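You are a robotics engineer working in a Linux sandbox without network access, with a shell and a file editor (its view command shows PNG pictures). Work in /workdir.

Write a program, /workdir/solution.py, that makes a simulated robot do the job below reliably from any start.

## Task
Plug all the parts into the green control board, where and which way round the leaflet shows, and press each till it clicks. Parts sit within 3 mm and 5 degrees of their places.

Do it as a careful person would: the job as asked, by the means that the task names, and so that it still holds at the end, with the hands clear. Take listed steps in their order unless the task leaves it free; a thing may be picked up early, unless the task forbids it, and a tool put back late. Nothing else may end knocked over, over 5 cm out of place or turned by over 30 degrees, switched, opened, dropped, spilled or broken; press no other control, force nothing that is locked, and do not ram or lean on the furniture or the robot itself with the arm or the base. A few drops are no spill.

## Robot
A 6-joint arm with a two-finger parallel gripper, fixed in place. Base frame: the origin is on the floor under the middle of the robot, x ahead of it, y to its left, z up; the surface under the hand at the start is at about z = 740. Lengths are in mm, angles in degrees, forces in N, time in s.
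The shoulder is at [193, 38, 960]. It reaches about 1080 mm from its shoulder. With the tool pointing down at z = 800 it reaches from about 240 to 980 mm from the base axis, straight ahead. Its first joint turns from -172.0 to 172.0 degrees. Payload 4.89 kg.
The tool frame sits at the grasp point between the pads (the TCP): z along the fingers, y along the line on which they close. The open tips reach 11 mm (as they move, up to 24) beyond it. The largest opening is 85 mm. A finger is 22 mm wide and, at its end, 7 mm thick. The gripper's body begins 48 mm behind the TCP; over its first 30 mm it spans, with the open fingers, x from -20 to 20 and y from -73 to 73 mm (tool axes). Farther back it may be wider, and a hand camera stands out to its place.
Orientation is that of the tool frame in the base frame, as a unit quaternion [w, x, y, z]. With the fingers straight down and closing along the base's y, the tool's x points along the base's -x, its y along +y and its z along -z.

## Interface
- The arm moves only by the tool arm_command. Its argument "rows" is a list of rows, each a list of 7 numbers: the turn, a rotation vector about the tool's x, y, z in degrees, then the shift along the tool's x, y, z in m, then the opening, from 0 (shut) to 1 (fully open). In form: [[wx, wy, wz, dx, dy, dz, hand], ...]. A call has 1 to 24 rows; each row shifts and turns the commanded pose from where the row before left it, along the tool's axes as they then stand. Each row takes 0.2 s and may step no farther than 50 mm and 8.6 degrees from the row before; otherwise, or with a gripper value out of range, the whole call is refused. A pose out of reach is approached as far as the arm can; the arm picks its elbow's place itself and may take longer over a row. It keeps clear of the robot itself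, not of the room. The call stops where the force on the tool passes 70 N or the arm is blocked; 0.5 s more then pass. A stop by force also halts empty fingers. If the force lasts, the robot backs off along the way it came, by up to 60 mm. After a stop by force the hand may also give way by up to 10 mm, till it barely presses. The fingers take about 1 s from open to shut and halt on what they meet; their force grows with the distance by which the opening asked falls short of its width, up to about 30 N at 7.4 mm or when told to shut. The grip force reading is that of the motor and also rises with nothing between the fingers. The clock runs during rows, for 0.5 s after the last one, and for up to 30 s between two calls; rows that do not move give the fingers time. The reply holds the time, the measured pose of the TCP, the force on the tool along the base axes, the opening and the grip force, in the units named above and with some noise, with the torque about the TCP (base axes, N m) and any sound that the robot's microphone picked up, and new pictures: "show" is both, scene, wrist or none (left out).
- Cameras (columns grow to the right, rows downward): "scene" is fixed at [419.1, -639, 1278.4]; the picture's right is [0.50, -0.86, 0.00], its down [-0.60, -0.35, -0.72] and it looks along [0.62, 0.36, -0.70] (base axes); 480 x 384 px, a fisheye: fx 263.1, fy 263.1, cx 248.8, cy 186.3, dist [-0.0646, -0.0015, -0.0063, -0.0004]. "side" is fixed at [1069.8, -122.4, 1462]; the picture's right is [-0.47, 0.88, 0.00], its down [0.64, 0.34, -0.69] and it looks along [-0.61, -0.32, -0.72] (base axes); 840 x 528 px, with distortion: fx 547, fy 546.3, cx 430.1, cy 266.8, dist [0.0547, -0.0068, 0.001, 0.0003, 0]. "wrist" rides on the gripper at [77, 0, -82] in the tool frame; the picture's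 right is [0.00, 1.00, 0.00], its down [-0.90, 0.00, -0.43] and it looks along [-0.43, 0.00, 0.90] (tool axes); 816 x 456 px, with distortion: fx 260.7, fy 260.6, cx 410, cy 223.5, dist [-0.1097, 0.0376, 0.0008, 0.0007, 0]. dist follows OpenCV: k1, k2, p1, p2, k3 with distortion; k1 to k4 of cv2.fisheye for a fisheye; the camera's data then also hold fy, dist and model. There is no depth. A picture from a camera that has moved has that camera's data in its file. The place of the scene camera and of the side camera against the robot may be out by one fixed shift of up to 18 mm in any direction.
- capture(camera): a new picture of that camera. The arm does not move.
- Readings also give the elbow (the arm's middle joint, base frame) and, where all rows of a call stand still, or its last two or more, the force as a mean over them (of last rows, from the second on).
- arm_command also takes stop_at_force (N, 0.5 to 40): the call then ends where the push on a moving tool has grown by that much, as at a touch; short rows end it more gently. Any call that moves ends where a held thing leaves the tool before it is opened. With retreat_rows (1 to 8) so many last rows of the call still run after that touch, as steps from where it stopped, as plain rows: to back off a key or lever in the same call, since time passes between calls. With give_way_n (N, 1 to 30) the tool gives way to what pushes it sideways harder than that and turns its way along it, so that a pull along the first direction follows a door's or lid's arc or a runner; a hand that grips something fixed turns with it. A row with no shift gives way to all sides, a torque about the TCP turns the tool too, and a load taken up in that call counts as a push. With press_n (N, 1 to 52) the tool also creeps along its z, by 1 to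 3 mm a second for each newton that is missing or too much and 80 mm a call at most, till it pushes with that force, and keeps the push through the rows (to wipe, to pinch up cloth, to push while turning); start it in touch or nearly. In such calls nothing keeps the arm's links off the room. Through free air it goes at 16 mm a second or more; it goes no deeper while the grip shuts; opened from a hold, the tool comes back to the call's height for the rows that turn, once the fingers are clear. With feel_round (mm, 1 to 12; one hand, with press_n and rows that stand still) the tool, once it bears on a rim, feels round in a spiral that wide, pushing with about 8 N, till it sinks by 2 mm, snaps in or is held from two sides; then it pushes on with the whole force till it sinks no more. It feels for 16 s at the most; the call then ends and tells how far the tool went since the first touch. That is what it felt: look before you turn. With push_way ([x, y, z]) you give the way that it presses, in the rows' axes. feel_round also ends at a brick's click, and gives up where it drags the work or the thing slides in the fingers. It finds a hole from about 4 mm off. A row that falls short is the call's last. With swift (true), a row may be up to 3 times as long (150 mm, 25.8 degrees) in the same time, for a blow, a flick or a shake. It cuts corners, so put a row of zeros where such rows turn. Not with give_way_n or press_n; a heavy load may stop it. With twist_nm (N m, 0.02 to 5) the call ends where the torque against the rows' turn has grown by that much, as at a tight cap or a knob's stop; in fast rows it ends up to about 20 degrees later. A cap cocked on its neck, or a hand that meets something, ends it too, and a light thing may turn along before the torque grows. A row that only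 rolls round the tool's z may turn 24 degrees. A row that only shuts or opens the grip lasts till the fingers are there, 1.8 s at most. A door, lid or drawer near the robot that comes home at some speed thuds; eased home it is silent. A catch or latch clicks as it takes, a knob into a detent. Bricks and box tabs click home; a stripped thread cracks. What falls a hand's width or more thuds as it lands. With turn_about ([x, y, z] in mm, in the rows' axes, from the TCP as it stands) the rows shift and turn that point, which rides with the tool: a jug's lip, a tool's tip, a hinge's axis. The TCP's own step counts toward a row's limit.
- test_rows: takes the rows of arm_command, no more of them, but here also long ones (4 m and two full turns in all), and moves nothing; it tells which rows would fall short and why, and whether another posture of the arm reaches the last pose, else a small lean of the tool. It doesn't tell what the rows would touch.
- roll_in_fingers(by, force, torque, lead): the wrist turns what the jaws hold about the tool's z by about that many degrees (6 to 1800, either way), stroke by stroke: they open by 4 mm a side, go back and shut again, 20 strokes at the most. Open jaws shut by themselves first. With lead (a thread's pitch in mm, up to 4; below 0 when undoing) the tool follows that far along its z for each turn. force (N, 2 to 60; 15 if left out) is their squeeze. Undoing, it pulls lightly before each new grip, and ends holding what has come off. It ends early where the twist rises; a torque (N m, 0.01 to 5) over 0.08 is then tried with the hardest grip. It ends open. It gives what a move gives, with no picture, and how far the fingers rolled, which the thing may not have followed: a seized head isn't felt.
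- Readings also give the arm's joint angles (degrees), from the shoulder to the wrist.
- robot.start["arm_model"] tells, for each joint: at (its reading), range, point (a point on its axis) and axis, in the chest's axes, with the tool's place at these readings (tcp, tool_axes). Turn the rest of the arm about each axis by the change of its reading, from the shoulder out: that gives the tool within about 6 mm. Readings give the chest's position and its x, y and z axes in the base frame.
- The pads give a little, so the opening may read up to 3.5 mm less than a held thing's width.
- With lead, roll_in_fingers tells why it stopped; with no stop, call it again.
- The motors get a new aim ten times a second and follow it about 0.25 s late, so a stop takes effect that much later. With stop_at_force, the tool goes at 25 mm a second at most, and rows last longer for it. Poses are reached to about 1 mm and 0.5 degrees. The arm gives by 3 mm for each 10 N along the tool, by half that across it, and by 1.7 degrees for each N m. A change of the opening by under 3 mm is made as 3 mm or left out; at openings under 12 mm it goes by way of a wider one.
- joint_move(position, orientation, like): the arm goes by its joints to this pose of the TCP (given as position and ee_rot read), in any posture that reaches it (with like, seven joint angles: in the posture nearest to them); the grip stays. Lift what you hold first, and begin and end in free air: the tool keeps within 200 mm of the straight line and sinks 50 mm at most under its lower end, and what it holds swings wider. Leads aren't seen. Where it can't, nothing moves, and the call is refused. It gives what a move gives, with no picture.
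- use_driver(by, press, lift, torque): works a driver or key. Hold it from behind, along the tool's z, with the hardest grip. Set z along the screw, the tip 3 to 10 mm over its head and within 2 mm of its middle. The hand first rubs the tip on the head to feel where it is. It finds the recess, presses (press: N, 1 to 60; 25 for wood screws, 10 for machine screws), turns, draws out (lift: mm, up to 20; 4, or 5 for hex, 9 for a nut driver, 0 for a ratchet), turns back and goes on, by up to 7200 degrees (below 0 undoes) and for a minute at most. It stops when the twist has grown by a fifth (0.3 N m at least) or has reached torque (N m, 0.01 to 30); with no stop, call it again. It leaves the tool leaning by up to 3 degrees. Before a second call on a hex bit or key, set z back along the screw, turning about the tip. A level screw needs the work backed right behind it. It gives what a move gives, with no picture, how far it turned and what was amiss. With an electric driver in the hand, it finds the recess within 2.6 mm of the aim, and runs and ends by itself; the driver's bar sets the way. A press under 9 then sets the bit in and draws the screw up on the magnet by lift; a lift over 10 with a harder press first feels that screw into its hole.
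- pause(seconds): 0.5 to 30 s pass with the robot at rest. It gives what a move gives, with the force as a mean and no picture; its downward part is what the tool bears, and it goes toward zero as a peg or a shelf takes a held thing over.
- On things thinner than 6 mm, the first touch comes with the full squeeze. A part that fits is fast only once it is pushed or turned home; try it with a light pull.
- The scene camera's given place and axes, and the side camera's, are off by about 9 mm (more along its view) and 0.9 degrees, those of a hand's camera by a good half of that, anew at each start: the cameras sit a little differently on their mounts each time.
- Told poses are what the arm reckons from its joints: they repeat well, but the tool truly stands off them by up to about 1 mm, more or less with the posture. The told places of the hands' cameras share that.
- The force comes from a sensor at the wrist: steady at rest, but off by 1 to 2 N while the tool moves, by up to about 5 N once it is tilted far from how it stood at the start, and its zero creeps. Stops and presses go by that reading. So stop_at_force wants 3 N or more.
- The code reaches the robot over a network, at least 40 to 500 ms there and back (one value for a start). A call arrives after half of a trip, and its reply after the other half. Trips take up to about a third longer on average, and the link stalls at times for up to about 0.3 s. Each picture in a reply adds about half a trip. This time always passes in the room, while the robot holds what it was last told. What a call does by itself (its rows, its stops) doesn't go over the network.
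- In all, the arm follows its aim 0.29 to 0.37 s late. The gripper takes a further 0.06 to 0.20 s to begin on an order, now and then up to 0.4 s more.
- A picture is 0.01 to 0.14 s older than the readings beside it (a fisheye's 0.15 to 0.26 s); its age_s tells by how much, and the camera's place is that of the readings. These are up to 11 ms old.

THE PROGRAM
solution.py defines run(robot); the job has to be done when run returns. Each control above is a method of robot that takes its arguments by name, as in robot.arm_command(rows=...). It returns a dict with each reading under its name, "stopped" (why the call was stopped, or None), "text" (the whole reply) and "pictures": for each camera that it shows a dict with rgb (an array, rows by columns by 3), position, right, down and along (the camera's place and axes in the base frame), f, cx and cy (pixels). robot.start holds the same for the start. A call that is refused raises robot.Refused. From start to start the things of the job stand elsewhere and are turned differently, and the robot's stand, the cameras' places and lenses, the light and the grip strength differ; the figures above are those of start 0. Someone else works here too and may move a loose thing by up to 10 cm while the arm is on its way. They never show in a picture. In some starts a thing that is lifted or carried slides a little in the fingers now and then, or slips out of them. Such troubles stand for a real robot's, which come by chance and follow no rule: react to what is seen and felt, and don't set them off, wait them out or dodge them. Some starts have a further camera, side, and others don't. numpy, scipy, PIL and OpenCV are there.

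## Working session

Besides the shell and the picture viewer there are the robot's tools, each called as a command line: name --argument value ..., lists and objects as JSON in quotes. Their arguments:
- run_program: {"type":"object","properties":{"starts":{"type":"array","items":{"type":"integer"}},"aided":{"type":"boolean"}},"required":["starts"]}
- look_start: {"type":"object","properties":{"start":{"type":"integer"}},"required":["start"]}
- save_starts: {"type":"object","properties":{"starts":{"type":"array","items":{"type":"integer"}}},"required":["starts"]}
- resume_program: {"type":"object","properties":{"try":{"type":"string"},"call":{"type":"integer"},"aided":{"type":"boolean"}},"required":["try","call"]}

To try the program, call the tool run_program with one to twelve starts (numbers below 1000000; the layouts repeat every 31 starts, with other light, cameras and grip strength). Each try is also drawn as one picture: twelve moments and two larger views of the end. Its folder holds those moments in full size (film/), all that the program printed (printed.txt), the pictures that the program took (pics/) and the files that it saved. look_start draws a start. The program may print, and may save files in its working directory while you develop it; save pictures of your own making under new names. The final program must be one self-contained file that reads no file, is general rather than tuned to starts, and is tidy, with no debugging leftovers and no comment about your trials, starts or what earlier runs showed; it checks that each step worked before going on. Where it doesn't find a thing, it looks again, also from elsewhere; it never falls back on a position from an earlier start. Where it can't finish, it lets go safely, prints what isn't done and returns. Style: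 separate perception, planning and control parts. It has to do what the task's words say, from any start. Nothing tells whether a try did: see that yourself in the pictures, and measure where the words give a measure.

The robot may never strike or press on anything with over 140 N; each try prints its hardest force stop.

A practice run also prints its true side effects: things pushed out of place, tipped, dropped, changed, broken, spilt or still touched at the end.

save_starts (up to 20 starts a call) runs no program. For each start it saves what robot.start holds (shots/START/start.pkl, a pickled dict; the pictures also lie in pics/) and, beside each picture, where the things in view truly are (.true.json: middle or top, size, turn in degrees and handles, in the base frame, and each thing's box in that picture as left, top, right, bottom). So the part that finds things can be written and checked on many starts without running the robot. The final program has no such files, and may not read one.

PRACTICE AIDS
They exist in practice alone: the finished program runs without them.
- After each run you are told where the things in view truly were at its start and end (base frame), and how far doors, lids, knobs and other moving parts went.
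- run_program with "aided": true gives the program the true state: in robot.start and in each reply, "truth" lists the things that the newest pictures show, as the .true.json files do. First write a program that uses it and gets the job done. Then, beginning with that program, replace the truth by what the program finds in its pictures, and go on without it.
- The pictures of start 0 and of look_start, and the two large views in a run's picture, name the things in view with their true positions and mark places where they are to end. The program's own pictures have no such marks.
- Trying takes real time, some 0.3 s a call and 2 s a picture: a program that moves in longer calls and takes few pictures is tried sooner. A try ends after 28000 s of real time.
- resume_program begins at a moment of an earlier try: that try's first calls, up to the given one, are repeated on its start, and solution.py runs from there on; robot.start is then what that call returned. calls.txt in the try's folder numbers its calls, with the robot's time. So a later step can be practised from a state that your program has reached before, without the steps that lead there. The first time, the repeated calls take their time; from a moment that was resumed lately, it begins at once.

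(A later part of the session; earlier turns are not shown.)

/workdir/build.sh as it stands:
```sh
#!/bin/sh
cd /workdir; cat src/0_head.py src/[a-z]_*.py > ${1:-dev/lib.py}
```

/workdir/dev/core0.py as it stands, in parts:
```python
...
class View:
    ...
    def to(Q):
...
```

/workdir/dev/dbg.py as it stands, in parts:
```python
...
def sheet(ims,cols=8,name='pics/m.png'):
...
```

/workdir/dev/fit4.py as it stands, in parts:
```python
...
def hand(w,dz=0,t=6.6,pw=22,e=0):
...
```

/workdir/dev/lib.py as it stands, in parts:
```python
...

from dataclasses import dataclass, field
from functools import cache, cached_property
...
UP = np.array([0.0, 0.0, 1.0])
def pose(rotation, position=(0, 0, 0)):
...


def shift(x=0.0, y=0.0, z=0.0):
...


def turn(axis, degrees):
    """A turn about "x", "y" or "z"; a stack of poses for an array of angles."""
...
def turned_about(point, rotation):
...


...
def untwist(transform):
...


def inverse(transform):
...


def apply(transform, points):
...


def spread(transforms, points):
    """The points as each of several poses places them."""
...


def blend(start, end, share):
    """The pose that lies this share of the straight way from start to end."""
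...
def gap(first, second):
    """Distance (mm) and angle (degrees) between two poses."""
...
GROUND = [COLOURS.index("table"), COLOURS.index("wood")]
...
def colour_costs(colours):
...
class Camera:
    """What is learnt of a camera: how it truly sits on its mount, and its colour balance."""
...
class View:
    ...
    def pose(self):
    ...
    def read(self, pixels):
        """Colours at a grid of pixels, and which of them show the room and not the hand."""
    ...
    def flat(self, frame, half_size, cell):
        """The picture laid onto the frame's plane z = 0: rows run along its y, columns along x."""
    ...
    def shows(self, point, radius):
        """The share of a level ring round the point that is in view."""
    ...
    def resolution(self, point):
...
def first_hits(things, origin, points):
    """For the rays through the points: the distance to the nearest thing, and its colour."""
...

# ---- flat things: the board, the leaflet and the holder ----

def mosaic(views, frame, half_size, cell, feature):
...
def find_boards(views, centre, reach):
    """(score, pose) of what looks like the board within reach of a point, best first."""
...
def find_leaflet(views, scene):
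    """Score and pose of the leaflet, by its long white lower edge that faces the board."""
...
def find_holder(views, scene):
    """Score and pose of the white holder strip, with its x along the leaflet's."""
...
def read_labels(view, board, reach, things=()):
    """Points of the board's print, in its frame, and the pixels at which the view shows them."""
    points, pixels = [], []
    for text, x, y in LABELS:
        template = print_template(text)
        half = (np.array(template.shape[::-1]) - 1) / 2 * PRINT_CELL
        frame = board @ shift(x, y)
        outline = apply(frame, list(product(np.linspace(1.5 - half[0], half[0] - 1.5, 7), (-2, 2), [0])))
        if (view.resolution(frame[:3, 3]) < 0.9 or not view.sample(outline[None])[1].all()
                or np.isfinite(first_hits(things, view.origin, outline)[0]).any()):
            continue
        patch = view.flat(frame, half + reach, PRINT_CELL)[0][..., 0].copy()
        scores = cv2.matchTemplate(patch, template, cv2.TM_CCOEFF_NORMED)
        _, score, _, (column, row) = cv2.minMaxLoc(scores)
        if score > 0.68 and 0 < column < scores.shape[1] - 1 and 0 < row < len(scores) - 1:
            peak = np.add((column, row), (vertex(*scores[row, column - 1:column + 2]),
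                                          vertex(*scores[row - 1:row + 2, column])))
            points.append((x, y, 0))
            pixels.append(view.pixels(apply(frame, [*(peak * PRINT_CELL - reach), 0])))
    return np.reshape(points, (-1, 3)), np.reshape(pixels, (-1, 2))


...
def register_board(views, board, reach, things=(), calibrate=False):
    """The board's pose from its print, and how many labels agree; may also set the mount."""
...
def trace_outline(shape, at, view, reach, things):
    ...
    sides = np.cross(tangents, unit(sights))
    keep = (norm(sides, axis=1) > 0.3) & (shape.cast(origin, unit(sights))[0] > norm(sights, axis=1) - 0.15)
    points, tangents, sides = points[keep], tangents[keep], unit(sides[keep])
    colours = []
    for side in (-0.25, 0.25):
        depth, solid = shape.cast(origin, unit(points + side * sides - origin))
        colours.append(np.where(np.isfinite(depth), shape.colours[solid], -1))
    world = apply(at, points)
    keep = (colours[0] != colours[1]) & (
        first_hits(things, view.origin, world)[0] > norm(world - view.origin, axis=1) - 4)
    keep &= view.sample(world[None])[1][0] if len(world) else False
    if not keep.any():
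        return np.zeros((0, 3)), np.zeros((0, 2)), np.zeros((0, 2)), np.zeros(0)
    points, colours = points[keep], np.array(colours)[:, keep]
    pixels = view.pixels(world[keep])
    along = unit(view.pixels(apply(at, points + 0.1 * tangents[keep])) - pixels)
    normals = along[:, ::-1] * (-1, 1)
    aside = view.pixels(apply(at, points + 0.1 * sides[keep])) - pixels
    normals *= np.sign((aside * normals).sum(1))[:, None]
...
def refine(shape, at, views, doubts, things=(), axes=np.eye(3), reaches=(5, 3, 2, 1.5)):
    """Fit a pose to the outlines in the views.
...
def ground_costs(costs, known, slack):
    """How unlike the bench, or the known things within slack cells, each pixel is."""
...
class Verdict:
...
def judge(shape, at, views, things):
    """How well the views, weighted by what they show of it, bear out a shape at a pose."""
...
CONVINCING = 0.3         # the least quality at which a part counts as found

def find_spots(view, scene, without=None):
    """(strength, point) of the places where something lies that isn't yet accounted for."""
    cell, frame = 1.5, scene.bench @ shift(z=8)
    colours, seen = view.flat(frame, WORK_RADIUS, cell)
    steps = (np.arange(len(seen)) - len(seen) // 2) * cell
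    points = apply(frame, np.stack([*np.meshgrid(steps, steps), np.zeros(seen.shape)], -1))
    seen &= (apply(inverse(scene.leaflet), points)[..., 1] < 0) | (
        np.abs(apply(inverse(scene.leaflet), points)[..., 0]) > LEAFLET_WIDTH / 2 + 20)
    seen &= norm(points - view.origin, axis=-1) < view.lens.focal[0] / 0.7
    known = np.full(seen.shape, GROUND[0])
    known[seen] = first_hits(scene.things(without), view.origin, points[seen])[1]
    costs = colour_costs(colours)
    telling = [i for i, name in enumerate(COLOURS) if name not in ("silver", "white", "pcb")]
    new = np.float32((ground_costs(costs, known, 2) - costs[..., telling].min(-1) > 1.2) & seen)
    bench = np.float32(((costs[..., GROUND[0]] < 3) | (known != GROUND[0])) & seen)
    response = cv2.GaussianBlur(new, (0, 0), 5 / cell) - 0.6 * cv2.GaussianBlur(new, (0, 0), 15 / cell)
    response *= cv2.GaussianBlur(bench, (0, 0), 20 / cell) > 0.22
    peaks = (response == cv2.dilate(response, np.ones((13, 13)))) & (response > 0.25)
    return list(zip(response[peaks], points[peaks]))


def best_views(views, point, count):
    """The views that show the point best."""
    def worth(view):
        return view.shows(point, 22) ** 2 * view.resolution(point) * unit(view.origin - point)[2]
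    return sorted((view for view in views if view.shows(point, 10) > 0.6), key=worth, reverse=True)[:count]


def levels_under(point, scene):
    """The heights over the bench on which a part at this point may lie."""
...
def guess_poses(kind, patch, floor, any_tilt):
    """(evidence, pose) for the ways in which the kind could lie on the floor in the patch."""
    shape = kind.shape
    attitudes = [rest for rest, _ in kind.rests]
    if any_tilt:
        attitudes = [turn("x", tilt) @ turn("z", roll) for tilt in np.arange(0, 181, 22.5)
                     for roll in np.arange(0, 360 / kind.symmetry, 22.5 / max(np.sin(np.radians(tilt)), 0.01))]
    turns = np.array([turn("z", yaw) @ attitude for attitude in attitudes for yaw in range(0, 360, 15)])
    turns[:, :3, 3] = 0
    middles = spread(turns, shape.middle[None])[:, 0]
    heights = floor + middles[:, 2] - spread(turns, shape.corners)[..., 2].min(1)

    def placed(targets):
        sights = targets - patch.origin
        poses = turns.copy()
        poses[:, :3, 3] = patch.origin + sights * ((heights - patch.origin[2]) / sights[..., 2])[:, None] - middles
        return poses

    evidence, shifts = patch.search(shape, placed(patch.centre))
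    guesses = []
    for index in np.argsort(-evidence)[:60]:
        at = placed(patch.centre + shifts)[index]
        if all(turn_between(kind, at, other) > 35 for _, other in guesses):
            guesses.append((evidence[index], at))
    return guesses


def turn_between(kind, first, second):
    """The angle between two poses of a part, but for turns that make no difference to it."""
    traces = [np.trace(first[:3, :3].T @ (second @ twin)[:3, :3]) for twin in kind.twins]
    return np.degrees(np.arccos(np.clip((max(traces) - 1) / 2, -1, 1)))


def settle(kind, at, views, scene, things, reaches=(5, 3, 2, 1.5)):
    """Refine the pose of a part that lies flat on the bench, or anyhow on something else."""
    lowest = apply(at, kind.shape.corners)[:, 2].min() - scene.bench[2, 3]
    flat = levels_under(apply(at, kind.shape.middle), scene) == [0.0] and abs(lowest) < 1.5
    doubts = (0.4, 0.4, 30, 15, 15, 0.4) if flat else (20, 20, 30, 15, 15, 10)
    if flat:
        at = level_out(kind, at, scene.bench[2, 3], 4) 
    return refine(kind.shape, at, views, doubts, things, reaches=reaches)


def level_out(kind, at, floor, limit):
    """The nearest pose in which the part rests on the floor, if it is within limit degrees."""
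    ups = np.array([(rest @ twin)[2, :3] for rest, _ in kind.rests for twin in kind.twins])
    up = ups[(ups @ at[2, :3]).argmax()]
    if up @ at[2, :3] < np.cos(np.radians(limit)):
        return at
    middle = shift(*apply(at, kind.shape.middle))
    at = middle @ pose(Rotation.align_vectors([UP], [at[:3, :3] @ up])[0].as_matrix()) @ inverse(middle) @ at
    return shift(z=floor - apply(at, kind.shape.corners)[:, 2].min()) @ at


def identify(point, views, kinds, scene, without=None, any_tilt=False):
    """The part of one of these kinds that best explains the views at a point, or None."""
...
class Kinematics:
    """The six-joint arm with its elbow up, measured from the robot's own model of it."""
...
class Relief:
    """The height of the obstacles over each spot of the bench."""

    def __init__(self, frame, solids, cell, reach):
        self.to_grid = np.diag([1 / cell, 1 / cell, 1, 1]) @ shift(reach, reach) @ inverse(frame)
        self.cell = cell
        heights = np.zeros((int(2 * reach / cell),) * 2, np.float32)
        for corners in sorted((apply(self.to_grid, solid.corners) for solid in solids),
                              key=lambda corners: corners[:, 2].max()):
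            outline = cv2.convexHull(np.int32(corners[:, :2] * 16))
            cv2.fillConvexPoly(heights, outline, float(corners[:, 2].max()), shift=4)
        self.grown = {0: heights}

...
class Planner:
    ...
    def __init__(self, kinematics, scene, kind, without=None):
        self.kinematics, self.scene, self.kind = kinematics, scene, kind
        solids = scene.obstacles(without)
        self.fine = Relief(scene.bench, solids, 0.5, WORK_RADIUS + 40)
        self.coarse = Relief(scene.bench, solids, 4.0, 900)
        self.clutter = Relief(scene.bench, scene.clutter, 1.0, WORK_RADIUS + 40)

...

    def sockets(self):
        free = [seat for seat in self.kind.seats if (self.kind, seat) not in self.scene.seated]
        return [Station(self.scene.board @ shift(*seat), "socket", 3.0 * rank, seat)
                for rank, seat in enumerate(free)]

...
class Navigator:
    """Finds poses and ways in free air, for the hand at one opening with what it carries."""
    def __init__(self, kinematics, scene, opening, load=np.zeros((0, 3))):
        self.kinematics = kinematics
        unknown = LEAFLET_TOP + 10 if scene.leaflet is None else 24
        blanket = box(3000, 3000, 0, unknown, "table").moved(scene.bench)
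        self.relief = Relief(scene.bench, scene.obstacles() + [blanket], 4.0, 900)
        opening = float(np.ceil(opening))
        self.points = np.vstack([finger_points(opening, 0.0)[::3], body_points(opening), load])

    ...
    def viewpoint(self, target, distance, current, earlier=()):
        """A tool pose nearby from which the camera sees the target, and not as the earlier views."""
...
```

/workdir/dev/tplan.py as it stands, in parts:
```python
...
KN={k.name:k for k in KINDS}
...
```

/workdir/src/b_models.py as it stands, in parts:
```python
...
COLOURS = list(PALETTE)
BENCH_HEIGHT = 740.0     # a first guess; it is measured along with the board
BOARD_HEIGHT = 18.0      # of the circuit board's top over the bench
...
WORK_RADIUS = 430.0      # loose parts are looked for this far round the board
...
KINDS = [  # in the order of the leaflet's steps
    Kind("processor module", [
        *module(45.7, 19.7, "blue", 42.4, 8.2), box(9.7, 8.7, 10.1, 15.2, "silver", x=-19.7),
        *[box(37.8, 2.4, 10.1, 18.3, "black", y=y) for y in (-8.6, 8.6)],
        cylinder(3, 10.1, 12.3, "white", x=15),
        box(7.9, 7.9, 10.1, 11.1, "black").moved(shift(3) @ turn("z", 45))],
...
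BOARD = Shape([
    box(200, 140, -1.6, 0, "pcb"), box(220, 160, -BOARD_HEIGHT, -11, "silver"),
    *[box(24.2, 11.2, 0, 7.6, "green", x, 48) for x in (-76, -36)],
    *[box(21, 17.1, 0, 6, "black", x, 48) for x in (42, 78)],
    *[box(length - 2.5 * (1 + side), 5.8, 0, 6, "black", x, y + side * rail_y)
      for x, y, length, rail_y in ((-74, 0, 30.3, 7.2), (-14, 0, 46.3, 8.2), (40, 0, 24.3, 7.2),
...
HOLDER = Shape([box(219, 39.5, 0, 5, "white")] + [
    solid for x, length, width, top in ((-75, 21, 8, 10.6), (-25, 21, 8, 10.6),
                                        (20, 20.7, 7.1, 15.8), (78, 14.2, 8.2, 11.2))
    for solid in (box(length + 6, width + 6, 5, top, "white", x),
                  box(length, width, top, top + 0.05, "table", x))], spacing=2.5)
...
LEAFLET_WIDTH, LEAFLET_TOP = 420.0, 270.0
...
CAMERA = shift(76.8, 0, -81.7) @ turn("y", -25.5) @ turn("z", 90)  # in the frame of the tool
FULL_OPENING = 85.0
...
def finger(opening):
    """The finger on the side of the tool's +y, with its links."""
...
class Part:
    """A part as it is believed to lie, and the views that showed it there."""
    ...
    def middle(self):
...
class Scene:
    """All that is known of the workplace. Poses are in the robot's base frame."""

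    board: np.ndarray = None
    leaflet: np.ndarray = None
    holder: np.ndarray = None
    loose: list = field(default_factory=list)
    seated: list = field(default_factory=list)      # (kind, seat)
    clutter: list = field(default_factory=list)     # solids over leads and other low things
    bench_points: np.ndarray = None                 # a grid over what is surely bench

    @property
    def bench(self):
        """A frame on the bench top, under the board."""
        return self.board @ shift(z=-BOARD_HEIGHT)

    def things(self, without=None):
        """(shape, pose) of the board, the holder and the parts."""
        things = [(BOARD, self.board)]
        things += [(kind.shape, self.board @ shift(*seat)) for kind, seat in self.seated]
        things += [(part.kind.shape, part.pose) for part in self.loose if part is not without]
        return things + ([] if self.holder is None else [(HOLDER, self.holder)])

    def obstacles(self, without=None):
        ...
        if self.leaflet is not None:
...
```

```bash
cd /workdir && python3 - <<'E'
p='src/c_perception.py';s=open(p).read()
s=s.replace('''                or np.isfinite(first_hits(things, view.origin, outline)[0]).any()):
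''','''                or hidden(outline, view, things, 2).any()):
''')
s=s.replace('''    keep = (colours[0] != colours[1]) & (
        first_hits(things, view.origin, world)[0] > norm(world - view.origin, axis=1) - 4)
''','''    keep = (colours[0] != colours[1]) & ~hidden(world, view, things, 4)
''')
s=s.replace('''# ---- flat things: the board, the leaflet and the holder ----
''','''def hidden(points, view, things, depth):
    """Which points lie more than depth behind one of the things."""
    return first_hits(things, view.origin, points)[0] < norm(points - view.origin, axis=1) - depth


# ---- flat things: the board, the leaflet and the holder ----
''')
a=s.index('def find_spots(');b=s.index('def best_views(')
s=s[:a]+'''MAP_CELL = 1.5


def compare_with_scene(view, scene, height):
    """For a map at this height over the bench: its points, and what the view shows at them.

    The masks tell where it shows bare bench, something known, and something unknown.
    """
    frame = scene.bench @ shift(z=height)
    colours, seen = view.flat(frame, WORK_RADIUS, MAP_CELL)
    steps = (np.arange(len(seen)) - len(seen) // 2) * MAP_CELL
    points = apply(frame, np.stack([*np.meshgrid(steps, steps), np.zeros(seen.shape)], -1))
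    seen &= scene.is_open(points) & (norm(points - view.origin, axis=-1) < view.lens.focal[0] / 0.5)
    known = np.full(seen.shape, GROUND[0])
    known[seen] = first_hits(scene.things(), view.origin, points[seen])[1]
    costs = colour_costs(colours)
    telling = [i for i, name in enumerate(COLOURS) if name not in ("silver", "white", "pcb")]
    unknown = seen & (ground_costs(costs, known, 2) - costs[..., telling].min(-1) > 1.2)
    bare = seen & (known == GROUND[0]) & (costs[..., GROUND].min(-1) < 3)
    return points, bare, seen & (known != GROUND[0]), unknown


def find_spots(view, scene):
    """(strength, point) of the places where something lies that isn't yet accounted for."""
    def blurred(mask, sigma):
        return cv2.GaussianBlur(np.float32(mask), (0, 0), sigma / MAP_CELL)

    points, bare, known, unknown = compare_with_scene(view, scene, 8)
    response = (blurred(unknown, 5) - 0.6 * blurred(unknown, 15)) * (blurred(bare | known, 20) > 0.22)
    peaks = (response == cv2.dilate(response, np.ones((13, 13)))) & (response > 0.25)
    return sorted(zip(response[peaks], points[peaks]), key=lambda spot: -spot[0])


def find_clutter(views, scene):
    """Points over the leads and whatever else lies on the bench, besides the known things."""
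    votes = 0.0
    for view in views:
        points, bare, _, unknown = compare_with_scene(view, scene, 2)
        votes = votes + (1.0 * unknown - (bare & ~unknown)) / norm(points - view.origin, axis=-1) ** 3
    return points[votes > 0] + 3 * UP


def find_bench_points(scene):
    """A grid over the span of the board and the parts, all of which lie on the bench."""
    span = np.vstack([apply(scene.board, BOARD.corners), *[part.middle for part in scene.loose]])
    edges = ConvexHull(span[:, :2]).equations
    points = apply(scene.bench, list(product(range(-400, 401, 20), range(-400, 401, 20), [0])))
    return points[(points[:, :2] @ edges[:, :2].T + edges[:, 2] < 0).all(1)]


'''+s[b:]
a=s.index('    evidence, shifts = patch.search(shape, placed(patch.centre))');b=s.index('def turn_between')
s=s[:a]+'''    evidence, shifts = patch.search(shape, placed(patch.centre))
    poses, guesses = placed(patch.centre + shifts), []
    for index in np.argsort(-evidence)[:150]:
        if len(guesses) < 8 and all(turn_between(kind, poses[index], other) > 35 for _, other in guesses):
            guesses.append((evidence[index], poses[index]))
    return guesses


'''+s[b:]
a=s.index('def settle(');b=s.index('def level_out(')
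s=s[:a]+'''def lies_flat(kind, at, scene):
    """Whether a part at this pose is on the bare bench, in one of its ways to rest."""
    lowest = apply(at, kind.shape.corners)[:, 2].min() - scene.bench[2, 3]
    return (levels_under(apply(at, kind.shape.middle), scene) == [0.0] and abs(lowest) < 1.5
            and level_out(kind, at, 0, 4) is not at)


def settle(kind, at, views, scene, things, reaches=(5, 3, 2, 1.5)):
    """Refine the pose of a part that lies flat on the bench, or anyhow on something else."""
    doubts = (20, 20, 30, 15, 15, 10)
    if lies_flat(kind, at, scene):
        at, doubts = level_out(kind, at, scene.bench[2, 3], 4), (0.4, 0.4, 30, 15, 15, 0.4)
    return refine(kind.shape, at, views, doubts, things, reaches=reaches)


'''+s[b:]
s=s.replace('''    middle = shift(*apply(at, kind.shape.middle))
    at = middle @ pose(Rotation.align_vectors([UP], [at[:3, :3] @ up])[0].as_matrix()) @ inverse(middle) @ at
''','''    righting = pose(Rotation.align_vectors([UP], [at[:3, :3] @ up])[0].as_matrix())
    at = turned_about(apply(at, kind.shape.middle), righting) @ at
''')
s+='''

# ---- a part in the hand ----

def locate_in_hand(kind, expected, view, things):
    """The held part's pose in the tool's frame, and the verdict on it.

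    Between the pads it can slide along the tool's x and z, and turn about its y.
    """
    shape, axes = kind.shape, view.tool[:3, :3]
    at = refine(shape, view.tool @ expected, [view], (0.5, 4, 0.5, 1.2, 0.3, 1.2), things, axes)
    return inverse(view.tool) @ at, judge(shape, at, [view], things)
'''
open(p,'w').write(s)

p='src/b_models.py';s=open(p).read()
s=s.replace('''    clutter: list = field(default_factory=list)     # solids over leads and other low things
''','''    clutter: np.ndarray = None                      # points over leads and other low things
''')
s+='''
    def is_open(self, points):
        """Which points lie neither under the leaflet nor among the things beside it."""
        local = apply(inverse(self.leaflet), points)
        x, y = np.abs(local[..., 0]), local[..., 1]
        return (x < 440) & (y < np.where(x < LEAFLET_WIDTH / 2 + 20, 0, 60))
'''
open(p,'w').write(s)

p='src/d_planning.py';s=open(p).read()
s=s.replace('''    def __init__(self, frame, solids, cell, reach):
        self.to_grid''','''    def __init__(self, frame, cell, reach, solids=(), points=np.zeros((0, 3))):
        self.to_grid''')
s=s.replace('''        for corners in sorted((apply(self.to_grid, solid.corners) for solid in solids),''','''        x, y, z = np.clip(apply(self.to_grid, points), 0, len(heights) - 1).T
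        heights[np.int32(y + 0.5), np.int32(x + 0.5)] = z
        for corners in sorted((apply(self.to_grid, solid.corners) for solid in solids),''')
s=s.replace("Relief(scene.bench, solids, 0.5, WORK_RADIUS + 40)","Relief(scene.bench, 0.5, WORK_RADIUS + 40, solids)")
s=s.replace("Relief(scene.bench, solids, 4.0, 900)","Relief(scene.bench, 4.0, 900, solids)")
s=s.replace("Relief(scene.bench, scene.clutter, 1.0, WORK_RADIUS + 40)","Relief(scene.bench, 1.0, WORK_RADIUS + 40, points=scene.clutter)")
s=s.replace("Relief(scene.bench, scene.obstacles() + [blanket], 4.0, 900)","Relief(scene.bench, 4.0, 900, scene.obstacles() + [blanket])")
s=s.replace('''    def sockets(self):
''','''    def plan_press(self, at):
        """The pose in which the shut fingertips stand just over the part's top, or None."""
        leans = [turn(axis, degrees) for axis in "xy" for degrees in range(-40, 41, 10)]
        tools = np.array([at @ turn("z", yaw) @ turn("y", 180) @ lean
                          for yaw in range(0, 360, 90) for lean in leans])
        pad = finger(0.0)[0].corners
        tips = spread(tools, np.vstack([pad, pad * (1, -1, 1)]))
        lowest = tips[..., 2:] < tips[..., 2:].min(1, keepdims=True) + 1
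        top = apply(at, (self.kind.shape.high[2] + 2) * UP)
        tools[:, :3, 3] += top - (tips * lowest).sum(1) / lowest.sum(1)
        costs = self.costs(shift(z=-10) @ tools, np.zeros(len(tools)), 0.0)
        return tools[costs.argmin()] if np.isfinite(costs.min()) else None

    def sockets(self):
''')
open(p,'w').write(s)
E
cat > src/e_control.py <<'E'


# ======================================================================================
# Control: the arm, looking round, and the job itself
# ======================================================================================

MAX_ROWS = 24
TOUCH_FORCE = 4.0        # ends a careful move
PRESS_FORCE = 36.0       # sends a part home
WIDE = 60.0              # an opening that leaves the camera a free view


class Trouble(Exception):
    """A step didn't work out. The message tells what was seen or felt."""


@dataclass
class Hold:
    """The part in the hand."""

    kind: Kind
    grasp: Grasps

    @property
    def in_tool(self):
        return inverse(self.grasp.tools[0])


class Arm:
    """Turns poses into the robot's rows, and keeps track of the hand and of what it holds."""

    def __init__(self, robot, scene):
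        self.robot, self.scene, self.reading = robot, scene, robot.start
        self.kinematics = Kinematics(robot.start)
        self.offset = np.zeros(3)        # of the pose that the pictures tell from the one read
        self.aim = self.tool             # where the rows so far have sent the hand
        self.command = FULL_OPENING
        self.hold = None

    @property
    def tool(self):
        w, x, y, z = self.reading["ee_rot"]
        return pose(Rotation.from_quat((x, y, z, w)).as_matrix(), self.reading["position"] + self.offset)

    @property
    def opening(self):
        return float(np.clip(self.reading["grip_width"], 0, FULL_OPENING))

    def follow(self, tools, **options):
        """Send the hand through the poses, one row each. False if it was stopped on the way."""
        steps = [untwist(inverse(last) @ tool) for last, tool in zip([self.aim, *tools], tools)]
        rows = [[*step[:3].tolist(), *(step[3:] / 1000).tolist(), self.command / FULL_OPENING]
                for step in steps]
        for first in range(0, len(rows), MAX_ROWS):
            try:
                self.reading = self.robot.arm_command(rows=rows[first:first + MAX_ROWS], **options)
            except self.robot.Refused as refusal:
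                raise Trouble(f"a move was refused: {refusal}") from refusal
            if self.reading["stopped"] or "press_n" in options:
                self.aim = self.tool
                return False
            self.aim = tools[:first + MAX_ROWS][-1]
        return True

    @staticmethod
    def line(start, goal, step):
        distance, angle = gap(start, goal)
        count = max(1, int(np.ceil(max(distance / step, angle / 7))))
        return [blend(start, goal, (index + 1) / count) for index in range(count)]

    def move(self, goal, step=15.0):
        """Go straight to a pose in free air."""
        if not self.follow(self.line(self.aim, goal, step)):
            raise Trouble(f"the arm was stopped: {self.reading['stopped']}")

    def creep(self, goal, step=4.0):
        """Go straight toward a pose until the hand touches something. How far it stayed short."""
        self.follow(self.line(self.aim, goal, step), stop_at_force=TOUCH_FORCE)
        return gap(self.aim, goal)[0]

    def correct(self, tolerance):
        """Make up for the distance by which the hand has missed its aim."""
        goal = self.aim
        for _ in range(3):
            if max(gap(self.tool, goal)) < tolerance:
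                return
            self.aim = blend(goal, self.tool, 0.7 if max(gap(self.tool, goal)) < 1 else 1.0)
            self.move(goal)
        if max(gap(self.tool, goal)) > 3:
            raise Trouble("the arm falls short of its aim")

    def navigator(self):
        load = np.zeros((0, 3))
        if self.hold is not None:
            load = apply(self.hold.in_tool, self.hold.kind.shape.corners)
        return Navigator(self.kinematics, self.scene, max(self.opening, self.command), load)

    def travel(self, goal):
        """Go to a pose in free air, over and round the obstacles."""
        route = self.navigator().route(self.aim, goal)
        if route is None:
            raise Trouble("there is no free way for the arm")
        step = 40.0 if self.hold is None else 28.0
        tools = self.line(self.aim, route[0], 15) + [route[0]] if gap(self.aim, route[0])[0] > 1 else []
        for tool, following in zip(route, route[1:]):
            distance, angle = gap(tools[-1] if tools else self.aim, following)
            if distance > step or angle > 8:
                tools.append(tool)
        tools += [route[-1]] * 2 + self.line(route[-1], goal, 15)
        if not self.follow(tools):
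            raise Trouble(f"the arm was stopped: {self.reading['stopped']}")
        self.correct(1.5)

    def set_opening(self, opening):
        self.command = float(np.clip(opening, 0, FULL_OPENING))
        self.follow([self.aim])

    def press(self, force, feel=0.0):
        """Push straight down, feeling round for a hole if asked to. Whether something snapped."""
        options = {"feel_round": feel} if feel else {}
        way = (self.aim[:3, :3].T @ -UP).tolist()
        self.follow([self.aim] * (2 if feel else 8), press_n=force, push_way=way, **options)
        return any(sound in str(self.reading.get("heard")) for sound in ("snap", "click"))

    def picture(self):
        """A picture of the wrist camera, taken at rest."""
        self.follow([self.aim], show="wrist")
        picture = self.reading["pictures"]["wrist"]
        told = picture["position"] - self.tool[:3, :3] @ CAMERA[:3, 3]
        change = told - self.tool[:3, 3]
        self.offset, self.aim = self.offset + change, shift(*change) @ self.aim
        return picture


class Scout:
    """Takes the wrist camera round, and keeps the scene up to date with what it shows."""

    def __init__(self, arm, scene):
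        self.arm, self.scene, self.camera = arm, scene, Camera()

    def view(self):
        return self.camera.view(self.arm.picture(), self.arm.opening, self.scene)

    def look_at(self, target, distance, earlier=()):
        if self.arm.hold is None:
            self.arm.command = FULL_OPENING
        tool = self.arm.navigator().viewpoint(target, distance, self.arm.aim, earlier)
        if tool is None:
            raise Trouble(f"the camera can't be brought to see {np.round(target)}")
        self.arm.travel(tool)
        return self.view()

    # ---- the workplace ----

    def survey(self):
        """Find the board, the leaflet, the holder and the parts, and calibrate the camera."""
        scene = self.scene
        views = self.find_workplace()
        for _ in range(6):
            views.append(self.look_at(scene.board[:3, 3], 180, views[2:]))
            scene.board, agreeing = register_board(views[2:], scene.board, 14, scene.things(), True)
        if agreeing < 12:
            raise Trouble("the board's print can't be read")
        scene.leaflet = find_leaflet(views, scene)[1]
        self.place_holder(views)
        self.search([kind for kind in KINDS for _ in kind.seats], scene.bench[:3, 3], views)
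        scene.clutter, scene.bench_points = find_clutter(views, scene), find_bench_points(scene)

    def find_workplace(self):
        """Find the board and its leaflet from high above. Returns the last two views."""
        scene, base = self.scene, self.arm.kinematics.base
        pictures = self.arm.robot.start["pictures"]
        fixed = [Camera().view(picture, None) for name, picture in pictures.items() if name != "wrist"]
        sighted = sorted((found for view in fixed for found in find_boards([view], base, 1000)[:2]),
                         key=lambda found: -found[0])
        ring = [turn("z", bearing) @ shift(700, 0, BENCH_HEIGHT + BOARD_HEIGHT)
                for bearing in (0, -30, -60, 30, 60, -90, 90)]
        for scene.board in [at for score, at in sighted if score > 0.5] + ring:
            views = []
            for _ in range(4):
                try:
                    views.append(self.look_at(scene.board[:3, 3], 400, views))
                except Trouble:
                    break
                score, board = find_boards(views, scene.board[:3, 3], 260)[0]
                if score < 0.55:
                    break
                scene.board = board
                fit, leaflet = find_leaflet(views, scene)
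                if len(views) > 1 and fit > 0.42:
                    scene.leaflet = leaflet
                    return views[-2:]
        raise Trouble("the board and its leaflet weren't found")

    def place_holder(self, views):
        score, holder = find_holder(views, self.scene)
        self.scene.holder = None
        if score > 0.25:
            close = best_views(views, holder[:3, 3], 4)
            self.scene.holder = refine(HOLDER, holder, close, (0.1, 0.1, 5, 8, 8, 0.3), self.scene.things())

    # ---- loose parts ----

    def search(self, wanted, near, views):
        """Look round, adding to the views, until the scene holds the wanted kinds of parts."""
        scene = self.scene
        grid = apply(scene.leaflet, list(product(range(-360, 361, 120), range(-480, 1, 110), [0])))
        grid = grid[np.argsort(norm(grid - near, axis=1))]
        spots, visited = [], []
        for view in views:
            spots += self.take_stock(view, views)
        for _ in range(30):
            missing = Counter(wanted) - Counter(part.kind for part in scene.loose)
            spots = [(strength, point) for strength, point in spots if not self.explained(point)
                     and all(norm(point - other) > 25 for other in visited)]
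            strength, target = max(spots, key=lambda spot: spot[0], default=(0, None))
            unseen = [point for point in grid if all(norm(point - other) > 25 for other in visited)
                      and not any(v.resolution(point) > 0.8 and v.shows(point, 60) > 0.7 for v in views)]
            if not missing and (strength < 0.55 or len(visited) > 5):
                return
            if strength < 0.42 and unseen:
                target = unseen[0]
            if target is None:
                return
            visited.append(target)
            try:
                views.append(self.look_at(target, 190, best_views(views, target, 2)))
            except Trouble:
                continue
            spots += self.take_stock(views[-1], views)

    def explained(self, point):
        return any(norm(part.middle - point) < part.kind.shape.radius for part in self.scene.loose)

    def take_stock(self, view, views):
        """Add the parts that a view newly shows to the scene. Returns the other spots in it."""
        doubtful = []
        for strength, point in find_spots(view, self.scene):
            if self.explained(point):
                continue
            part = None
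            if view.resolution(point) > 0.85 and view in best_views(views, point, 2):
                part = identify(point, views, KINDS, self.scene)
            if part is not None and part.verdict.quality > CONVINCING:
                self.scene.loose.append(part)
            else:
                doubtful.append((strength, point))
        return doubtful
E
sed -i 's/^from dataclasses import dataclass, field/from collections import Counter\nfrom dataclasses import dataclass, field/' src/0_head.py
cat > dev/spy.py <<'E'


# ---------------- development only ----------------
import pickle, time, sys, traceback
np.set_printoptions(precision=2, suppress=True, linewidth=200)
LOG = []
T0 = time.process_time()
class Spy:
    def __init__(s, robot): s._r = robot; s.start = robot.start; s.Refused = robot.Refused; s.n = 0; s.truth = robot.start.get('truth')
    def arm_command(s, **k):
        r = s._r.arm_command(**k); s.n += 1
        if r.get('pictures'): s.truth = r.get('truth')
        opts = {a: b for a, b in k.items() if a not in ('rows', 'push_way')}
        if r['stopped'] or r.get('heard') or 'press_n' in k:
            print(f"   #{s.n} t{r['time_s']} {opts} heard={r.get('heard')} went={r.get('the tool went since the first touch')} F={r['force']} w={r['grip_width']} :: {str(r['stopped'])[:100]}")
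        return r
_view = Scout.view
def view(self):
    pic = {}
    orig = self.arm.picture
    def picture():
        pic['p'] = orig(); return pic['p']
    self.arm.picture = picture
    try: v = _view(self)
    finally: del self.arm.picture
    sc = self.scene; v.n = self.arm.robot.n
    LOG.append(dict(n=v.n, who=[f.name for f in traceback.extract_stack()[-5:-1]], pic={k: x for k, x in pic['p'].items() if k != 'rgb'}, opening=self.arm.opening,
                    correction=self.camera.correction.copy(), gain=self.camera.gain.copy(), board=sc.board, leaflet=sc.leaflet, holder=sc.holder,
                    loose=[(p.kind.name, p.pose) for p in sc.loose], seated=[(k.name, s) for k, s in sc.seated],
                    hold=None if self.arm.hold is None else (self.arm.hold.kind.name, self.arm.hold.in_tool), truth=self.arm.robot.truth,
                    offset=self.arm.offset.copy(), miss=untwist(inverse(self.arm.aim) @ self.arm.tool), time=self.arm.reading['time_s']))
    return v
Scout.view = view
def dump(scene=None):
    pickle.dump(LOG, open('views.pkl', 'wb'))
    print('cpu', round(time.process_time() - T0))
E
cat > dev/m_survey.py <<'E'
def run(robot):
    robot = Spy(robot); scene = Scene(); arm = Arm(robot, scene); scout = Scout(arm, scene)
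    try:
        scout.survey()
        print('mount', untwist(scout.camera.correction), 'board', untwist(scene.board)[2:], 'views', len(LOG), 't', arm.reading['time_s'])
        for p in sorted(scene.loose, key=lambda p: KINDS.index(p.kind)):
            print(f'{p.kind.name:17} {p.middle.round()} up {p.pose[2,:3]} q {p.verdict.quality:.2f} ev {p.verdict.evidence:.0f}')
        print('missing', [k.name for k in Counter([k for k in KINDS for _ in k.seats]) - Counter(p.kind for p in scene.loose)])
        scout.view()
    finally:
        dump()
E
cat > mk.sh <<'E'
#!/bin/sh
cd /workdir; ./build.sh; cat dev/lib.py dev/spy.py dev/$1.py > solution.py; python3 -c "import ast;ast.parse(open('solution.py').read())"
E
chmod +x mk.sh; ./mk.sh m_survey
```

```text
(no output)
```

run_program --starts '[1,2]'

```text
start 1: the program ran to its end; ended at 300 s after 82 calls; force stops 0; side effects: none; picture: runs/010_start1/film.png
truly, at the start (base frame, mm): carrier board middle [600.0, -492.0, 759.0], turned -179.0 degrees; processor module middle [768.0, -605.0, 749.0], turned -46.0 degrees; motor driver middle [418.0, -616.0, 751.0], turned 49.0 degrees; motor driver middle [451.0, -423.0, 751.0], turned -32.0 degrees; radio module middle [747.0, -305.0, 749.0], turned 104.0 degrees; relay middle [699.0, -615.0, 748.0], turned 177.0 degrees; relay middle [391.0, -427.0, 748.0], turned -79.0 degrees; terminal block middle [790.0, -457.0, 746.0], turned -144.0 degrees; terminal block middle [373.0, -366.0, 746.0], turned 162.0 degrees; blade fuse middle [561.0, -307.0, 743.0], turned 81.0 degrees; display module middle [778.0, -395.0, 749.0], turned 180.0 degrees; buzzer middle [515.0, -288.0, 749.0], turned -6.0 degrees; distance sensor middle [628.0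, -336.0, 749.0], turned 49.0 degrees; speed knob middle [426.0, -566.0, 748.0], turned -103.0 degrees; parts holder middle [581.0, -369.0, 748.0], turned -180.0 degrees; yellow lead middle [233.0, -346.0, 748.0]
truly, at the end (base frame, mm): carrier board middle [600.0, -492.0, 759.0], turned -179.0 degrees; processor module middle [768.0, -605.0, 749.0], turned -46.0 degrees; motor driver middle [418.0, -616.0, 751.0], turned 49.0 degrees; motor driver middle [451.0, -423.0, 751.0], turned -32.0 degrees; radio module middle [747.0, -305.0, 749.0], turned 104.0 degrees; relay middle [699.0, -615.0, 748.0], turned 177.0 degrees; relay middle [391.0, -427.0, 748.0], turned -79.0 degrees; terminal block middle [790.0, -457.0, 746.0], turned -144.0 degrees; terminal block middle [373.0, -366.0, 746.0], turned 162.0 degrees; blade fuse middle [561.0, -307.0, 743.0], turned 81.0 degrees; display module middle [778.0, -395.0, 749.0], turned 180.0 degrees; buzzer middle [515.0, -288.0, 749.0], turned -6.0 degrees; distance sensor middle [628.0, -336.0, 749.0], turned 49.0 degrees; speed knob middle [426.0, -566.0, 748.0], turned -103.0 degrees; parts holder middle [581.0, -369.0, 748.0], turned -180.0 degrees
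mount [-0.29 -0.34  0.38  2.91  1.79 -0.  ] board [-178.79  600.54 -491.08  757.65] views 38 t 289.5
motor driver      [ 418. -615.  750.] up [-0. -0.  1.] q 0.32 ev 586
radio module      [ 748. -305.  749.] up [ 0.  1. -0.] q 0.59 ev 1476
relay             [ 392. -425.  748.] up [-0.  1. -0.] q 0.48 ev 1759
relay             [ 699. -615.  747.] up [-0.  1. -0.] q 0.48 ev 1591
terminal block    [ 791. -457.  746.] up [-0.    1.   -0.01] q 0.36 ev 1186
terminal block    [ 373. -365.  746.] up [-0.    1.   -0.01] q 0.36 ev 1460
blade fuse        [ 562. -306.  742.] up [-0.  1.  0.] q 0.48 ev 820
display module    [ 778. -395.  749.] up [0. 0. 1.] q 0.45 ev 1567
buzzer            [ 516. -287.  748.] up [ 0. -0.  1.] q 0.53 ev 665
distance sensor   [ 629. -335.  750.] up [-0.13  0.98  0.15] q 0.34 ev 1862
speed knob        [ 426. -564.  748.] up [0. 0. 1.] q 0.52 ev 1243
missing ['processor module', 'motor driver']
cpu 103

start 2: the program crashed; ended at 133 s after 38 calls; force stops 0; side effects: none; picture: runs/010_start2/film.png
truly, at the start (base frame, mm): carrier board middle [605.0, 308.0, 759.0], turned -45.0 degrees; processor module middle [331.0, 334.0, 749.0], turned -6.0 degrees; motor driver middle [661.0, 418.0, 751.0], turned 99.0 degrees; motor driver middle [731.0, 204.0, 751.0], turned -36.0 degrees; radio module middle [461.0, 408.0, 749.0], turned -175.0 degrees; relay middle [621.0, 95.0, 748.0], turned 152.0 degrees; relay middle [698.0, 94.0, 748.0], turned -130.0 degrees; terminal block middle [367.0, 237.0, 746.0], turned -121.0 degrees; terminal block middle [505.0, 462.0, 746.0], turned 143.0 degrees; blade fuse middle [561.0, 506.0, 743.0], turned -128.0 degrees; display module middle [383.0, 390.0, 749.0], turned -36.0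 degrees; buzzer middle [429.0, 359.0, 749.0], turned 145.0 degrees; distance sensor middle [566.0, 181.0, 749.0], turned -15.0 degrees; speed knob middle [585.0, 38.0, 748.0], turned -48.0 degrees; lithium cell middle [177.0, 610.0, 757.0], turned -45.0 degrees; lithium cell middle [216.0, 648.0, 757.0], turned -45.0 degrees
truly, at the end (base frame, mm): carrier board middle [605.0, 308.0, 759.0], turned -45.0 degrees; processor module middle [331.0, 334.0, 749.0], turned -6.0 degrees; motor driver middle [661.0, 418.0, 751.0], turned 99.0 degrees; motor driver middle [731.0, 204.0, 751.0], turned -36.0 degrees; radio module middle [461.0, 408.0, 749.0], turned -175.0 degrees; relay middle [621.0, 95.0, 748.0], turned 152.0 degrees; relay middle [698.0, 94.0, 748.0], turned -130.0 degrees; terminal block middle [367.0, 237.0, 746.0], turned -121.0 degrees; terminal block middle [505.0, 462.0, 746.0], turned 143.0 degrees; blade fuse middle [561.0, 506.0, 743.0], turned -128.0 degrees; display module middle [383.0, 390.0, 749.0], turned -36.0 degrees; buzzer middle [429.0, 359.0, 749.0], turned 145.0 degrees; distance sensor middle [566.0, 181.0, 749.0], turned -15.0 degrees; speed knob middle [585.0, 38.0, 748.0], turned -48.0 degrees; parts holder middle [485.0, 223.0, 748.0], turned -49.0 degrees; lithium cell middle [177.0, 610.0, 757.0], turned -45.0 degrees
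solution.py:1210: RuntimeWarning: invalid value encountered in cast
  cells = np.clip(placed[..., :2] + 0.5, 0, len(heights) - 1).astype(np.int32)
cpu 55
Traceback (most recent call last):
  File "solution.py", line 1836, in run
    scout.survey()
    ~~~~~~~~~~~~^^
  File "solution.py", line 1714, in survey
    self.search([kind for kind in KINDS for _ in kind.seats], scene.bench[:3, 3], views)
    ~~~~~~~~~~~^^^^^^^^^^^^^^^^^^^^^^^^^^^^^^^^^^^^^^^^^^^^^^^^^^^^^^^^^^^^^^^^^^^^^^^^^
  File "solution.py", line 1775, in search
    views.append(self.look_at(target, 190, best_views(views, target, 2)))
                 ~~~~~~~~~~~~^^^^^^^^^^^^^^^^^^^^^^^^^^^^^^^^^^^^^^^^^^^
  File "solution.py", line 1698, in look_at
    self.arm.travel(tool)
    ~~~~~~~~~~~~~~~^^^^^^
  File "solution.py", line 1648, in travel
    route = self.navigator().route(self.aim, goal)
  File "solution.py", line 1545, in route
    angles, clearance = self.survey(tools, 5)
                        ~~~~~~~~~~~^^^^^^^^^^
  File "solution.py", line 1500, in survey
    possible = np.isfinite(joints).all(1) & self.relief.arm_is_clear(balls)
                                            ~~~~~~~~~~~~~~~~~~~~~~~~^^^^^^^
  File "solution.py", line 1217, in arm_is_clear
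    return self.clearance(np.eye(4)[None], balls, 52) > 54
           ~~~~~~~~~~~~~~^^^^^^^^^^^^^^^^^^^^^^^^^^^^
  File "solution.py", line 1214, in clearance
    return self.clearances(tools, points, margin).min(1)
           ~~~~~~~~~~~~~~~^^^^^^^^^^^^^^^^^^^^^^^
  File "solution.py", line 1211, in clearances
    return placed[..., 2] - heights[cells[..., 1], cells[..., 0]]
                            ~~~~~~~^^^^^^^^^^^^^^^^^^^^^^^^^^^^^^
IndexError: index -2147483648 is out of bounds for axis 0 with size 450
```

```bash
ls /workdir/runs
```

```text
002_start1
004_start0
005_start0
006_start0
007_start0
008_start0
009_start0
010_start1
010_start2
```

```bash
cd /workdir; ls -la --time-style=full-iso runs/010_start1 runs/010_start2 | cut -c30-; ls -la --time-style=full-iso runs/010_start1/pics | sed -n '4,5p;$p'; ls -la --time-style=full-iso runs/010_start2/pics | sed -n '4,5p;$p'; cat runs/010_start1/calls.txt | tr '\n' ';' | sed 's/ s arm_command//g'; cat >> dev/dbg.py <<'E'
import glob
def load(run):
    d=glob.glob(f'runs/{run}*')[0];L=pickle.load(open(d+'/views.pkl','rb'));files=sorted(glob.glob(d+'/pics/*_wrist.png'));files=files[len(files)-len(L):]
    cam=Camera();cam.correction=L[-1]['correction']
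    for e,f in zip(L,files):
        e['pic']['rgb']=cv2.imread(f)[...,::-1].copy();cam.gain=e['gain'];e['view']=cam.view(e['pic'],e['opening']);e['view'].n=e['n']
    return L
def scene_of(e):
    return Scene(board=e['board'],leaflet=e['leaflet'],holder=e['holder'],loose=[Part(KN[n],T) for n,T in e['loose']],seated=[(KN[n],s) for n,s in e['seated']])
E
python3 - <<'E'
import sys;sys.path.insert(0,'/workdir/dev')
from dbg import *
L=load('010_start1')
for e in L:
    v=e['view'];print(e['n'],e['who'][-2],e['time'],'off',e['offset'],'offT',e['offset']@v.tool[:3,:3],'miss',e['miss'],len(e['loose']))
sheet([cv2.resize(e['pic']['rgb'],(340,190),interpolation=cv2.INTER_AREA) for e in L[:30]],5)
E
```

```text
4096 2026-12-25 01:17:42.286386258 +0000 .
4096 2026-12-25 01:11:12.102371998 +0000 ..
1851 1970-01-01 00:00:00.000000000 +0000 calls.txt
4096 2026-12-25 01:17:42.270386258 +0000 film
1063 1970-01-01 00:00:00.000000000 +0000 film.png
4096 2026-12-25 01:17:26.818684067 +0000 pics
 933 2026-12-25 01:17:26.879934523 +0000 printed.txt
9758 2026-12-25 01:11:12.112404571 +0000 solution.py
1158 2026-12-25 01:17:26.879934523 +0000 views.pkl



4096 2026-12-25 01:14:21.566378922 +0000 .
4096 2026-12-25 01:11:12.102371998 +0000 ..
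 835 1970-01-01 00:00:00.000000000 +0000 calls.txt
4096 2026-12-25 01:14:21.558378922 +0000 film
2360 1970-01-01 00:00:00.000000000 +0000 film.png
4096 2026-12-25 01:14:09.119337370 +0000 pics
1980 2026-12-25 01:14:12.094378576 +0000 printed.txt
9758 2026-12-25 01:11:12.003368747 +0000 solution.py
1211 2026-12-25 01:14:12.094378576 +0000 views.pkl
-rw-r--r-- 1 agent agent    275 1970-01-01 00:00:00.000000000 +0000 000_scene.json
-rw-r--r-- 1 agent agent 258871 1970-01-01 00:00:00.000000000 +0000 000_scene.png
-rw-r--r-- 1 agent agent 495869 1970-01-01 00:00:00.000000000 +0000 108_wrist.png
-rw-r--r-- 1 agent agent    275 1970-01-01 00:00:00.000000000 +0000 000_scene.json
-rw-r--r-- 1 agent agent 286959 1970-01-01 00:00:00.000000000 +0000 000_scene.png
-rw-r--r-- 1 agent agent 448533 1970-01-01 00:00:00.000000000 +0000 056_wrist.png
1 4.3;2 5.5;3 10.4;4 11.6;5 15.6;6 16.8;7 20.7;8 21.9;9 26.6;10 27.7;11 32.7;12 33.9;13 37.5;14 38.7;15 45.2;16 46.6;17 47.7;18 75.6;19 76.8;20 82.6;21 83.8;22 93.9;23 95.3;24 96.5;25 102.2;26 103.4;27 111.3;28 112.5;29 118.2;30 119.3;31 128.5;32 129.6;33 135.0;34 136.2;35 141.2;36 142.3;37 149.1;38 150.3;39 157.0;40 158.2;41 167.1;42 168.2;43 178.5;44 179.6;45 185.7;46 186.9;47 194.3;48 195.5;49 200.5;50 201.6;51 204.8;52 206.0;53 210.3;54 211.5;55 214.2;56 215.4;57 216.5;58 219.9;59 221.1;60 230.8;61 232.1;62 233.3;63 234.5;64 240.8;65 242.0;66 245.8;67 247.0;68 250.5;69 251.7;70 255.1;71 256.3;72 260.3;73 261.5;74 266.9;75 268.1;76 276.6;77 277.8;78 282.6;79 283.8;80 288.3;81 289.5;82 299.2;2 find_workplace 5.5 off [ 0.24  0.07 -0.02] offT [-0.25 -0.05  0.01] miss [ 0.05  0.21 -0.08 -0.19  0.75  0.25] 0
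4 find_workplace 11.6 off [-0.02  0.3   0.01] offT [-0.29 -0.08 -0.02] miss [ 0.19  0.02  0.13  0.04 -0.4   0.22] 0
6 survey 16.8 off [0.08 0.36 0.11] offT [-0.34  0.01 -0.18] miss [-0.    0.06  0.02  0.16  0.16  0.3 ] 0
8 survey 21.9 off [ 0.19  0.34 -0.09] offT [-0.22  0.33  0.03] miss [-0.02  0.17  0.01  0.1   0.27 -0.26] 0
10 survey 27.7 off [ 0.46  0.65 -0.28] offT [ 0.69  0.47 -0.12] miss [-0.03 -0.07 -0.32 -0.33 -0.72 -0.03] 0
12 survey 33.9 off [ 0.68  0.48 -0.13] offT [ 0.53 -0.43  0.49] miss [-0.03 -0.16  0.2  -0.82 -0.27 -0.15] 0
14 survey 38.7 off [0.24 0.35 0.  ] offT [ 0.01 -0.4  -0.14] miss [-0.03  0.25  0.07 -0.41  0.69  0.15] 0
17 survey 47.7 off [0.41 0.72 0.03] offT [0.23 0.66 0.45] miss [ 0.    0.03  0.14  1.09 -0.47 -0.43] 0
19 search 76.8 off [0.12 0.15 0.24] offT [-0.1   0.17 -0.23] miss [-0.    0.01 -0.05  0.25  0.68  0.23] 4
21 search 83.8 off [0.22 0.3  0.14] offT [ 0.07  0.31 -0.24] miss [ 0.19  0.07 -0.12  0.83 -0.2  -0.17] 5
24 search 96.5 off [0.14 0.08 0.1 ] offT [ 0.07 -0.17 -0.04] miss [ 0.09 -0.12  0.07 -0.84 -0.24  0.59] 8
26 search 103.4 off [ 0.13  0.53 -0.51] offT [ 0.42 -0.16  0.59] miss [-0.24 -0.02  0.2   0.16  0.02  0.57] 9
28 search 112.5 off [0.19 0.5  0.02] offT [0.53 0.02 0.01] miss [-0.18 -0.07  0.2   0.12 -0.23  0.31] 10
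30 search 119.3 off [ 0.48  0.6  -0.14] offT [0.74 0.25 0.02] miss [ 0.04 -0.02 -0.22  0.09 -0.07  0.18] 10
32 search 129.6 off [0.22 0.19 0.2 ] offT [ 0.2  -0.01 -0.29] miss [-0.31 -0.02 -0.13  0.07 -0.85 -0.46] 11
34 search 136.2 off [0.22 0.24 0.11] offT [ 0.01 -0.31 -0.13] miss [-0.13  0.17 -0.16 -0.26 -0.13  0.77] 11
36 search 142.3 off [ 0.4   0.22 -0.31] offT [ 0.28 -0.12  0.46] miss [ 0.15  0.13 -0.19 -0.57 -0.31  0.64] 11
38 search 150.3 off [ 0.06  0.3  -0.04] offT [ 0.12  0.26 -0.12] miss [-0.2   0.17  0.24  0.6   0.64  0.84] 11
40 search 158.2 off [ 0.32  0.23 -0.14] offT [0.18 0.24 0.29] miss [ 0.01 -0.27 -0.15  0.51 -0.82  0.05] 11
42 search 168.2 off [ 0.32  0.12 -0.03] offT [-0.31 -0.1   0.1 ] miss [-0.07 -0.03  0.15  0.02  0.97  0.14] 11
44 search 179.6 off [-0.02 -0.02  0.1 ] offT [ 0.01  0.07 -0.07] miss [ 0.03 -0.03 -0.13 -0.83  0.01  0.21] 11
46 search 186.9 off [0.1  0.35 0.2 ] offT [-0.21 -0.17 -0.31] miss [ 0.03  0.05 -0.08 -0.69  0.57  0.86] 11
48 search 195.5 off [0.16 0.1  0.01] offT [-0.19  0.01 -0.04] miss [-0.22 -0.07 -0.12  0.32  1.13  0.68] 11
50 search 201.6 off [-0.02  0.73  0.16] offT [0.67 0.24 0.24] miss [-0.02  0.04 -0.22  0.81 -0.45  0.7 ] 11
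52 search 206.0 off [0.28 0.43 0.  ] offT [ 0.3   0.42 -0.04] miss [-0.17  0.02 -0.11  1.13 -0.41 -0.01] 11
54 search 211.5 off [0.05 0.71 0.13] offT [ 0.37 -0.6   0.2 ] miss [-0.06  0.16  0.16 -0.36 -0.66  1.06] 11
57 search 216.5 off [0.47 0.28 0.14] offT [ 0.48 -0.25 -0.15] miss [-0.04 -0.04  0.24  0.13 -0.2   0.47] 11
59 search 221.1 off [ 0.17  0.22 -0.01] offT [ 0.14 -0.23 -0.05] miss [ 0.2  -0.2   0.22  0.39 -0.37 -0.82] 11
63 search 234.5 off [-0.55  0.52  0.06] offT [0.66 0.38 0.  ] miss [-0.12  0.09  0.19 -0.14 -0.49  0.09] 11
65 search 242.0 off [-0.11  0.4   0.21] offT [ 0.22  0.18 -0.37] miss [-0.11  0.07  0.13 -0.35 -0.46  0.04] 11
67 search 247.0 off [ 0.25  0.34 -0.22] offT [-0.32  0.17  0.31] miss [-0.18  0.01  0.13  0.22 -0.21 -0.36] 11
69 search 251.7 off [ 0.4   0.22 -0.02] offT [-0.23 -0.39  0.06] miss [-0.05 -0.01  0.18  0.86  0.11  0.36] 11
71 search 256.3 off [ 0.22  0.5  -0.03] offT [-0.35 -0.39  0.16] miss [ 0.18 -0.18  0.13  0.95 -0.65 -0.78] 11
73 search 261.5 off [ 0.34 -0.03  0.14] offT [ 0.21 -0.28 -0.1 ] miss [ 0.13  0.03 -0.11  0.88  0.2   0.53] 11
75 search 268.1 off [-0.15  0.23  0.14] offT [-0.18  0.26  0.01] miss [-0.09 -0.2  -0.24  0.56 -0.33  0.17] 11
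77 search 277.8 off [-0.    0.2  -0.04] offT [0.12 0.14 0.1 ] miss [-0.22  0.18  0.07 -0.7  -0.33 -0.47] 11
79 search 283.8 off [ 0.15  0.1  -0.16] offT [-0.12  0.07  0.2 ] miss [-0.    0.02  0.09  0.21 -0.41 -0.12] 11
81 search 289.5 off [-0.08 -0.19  0.08] offT [0.2  0.1  0.03] miss [ 0.05  0.01 -0.05  0.84  0.2  -0.52] 11
82 <module> 299.2 off [-0.08 -0.19  0.08] offT [0.2  0.1  0.03] miss [ 0.05  0.01 -0.05  0.84  0.2  -0.52] 11
```

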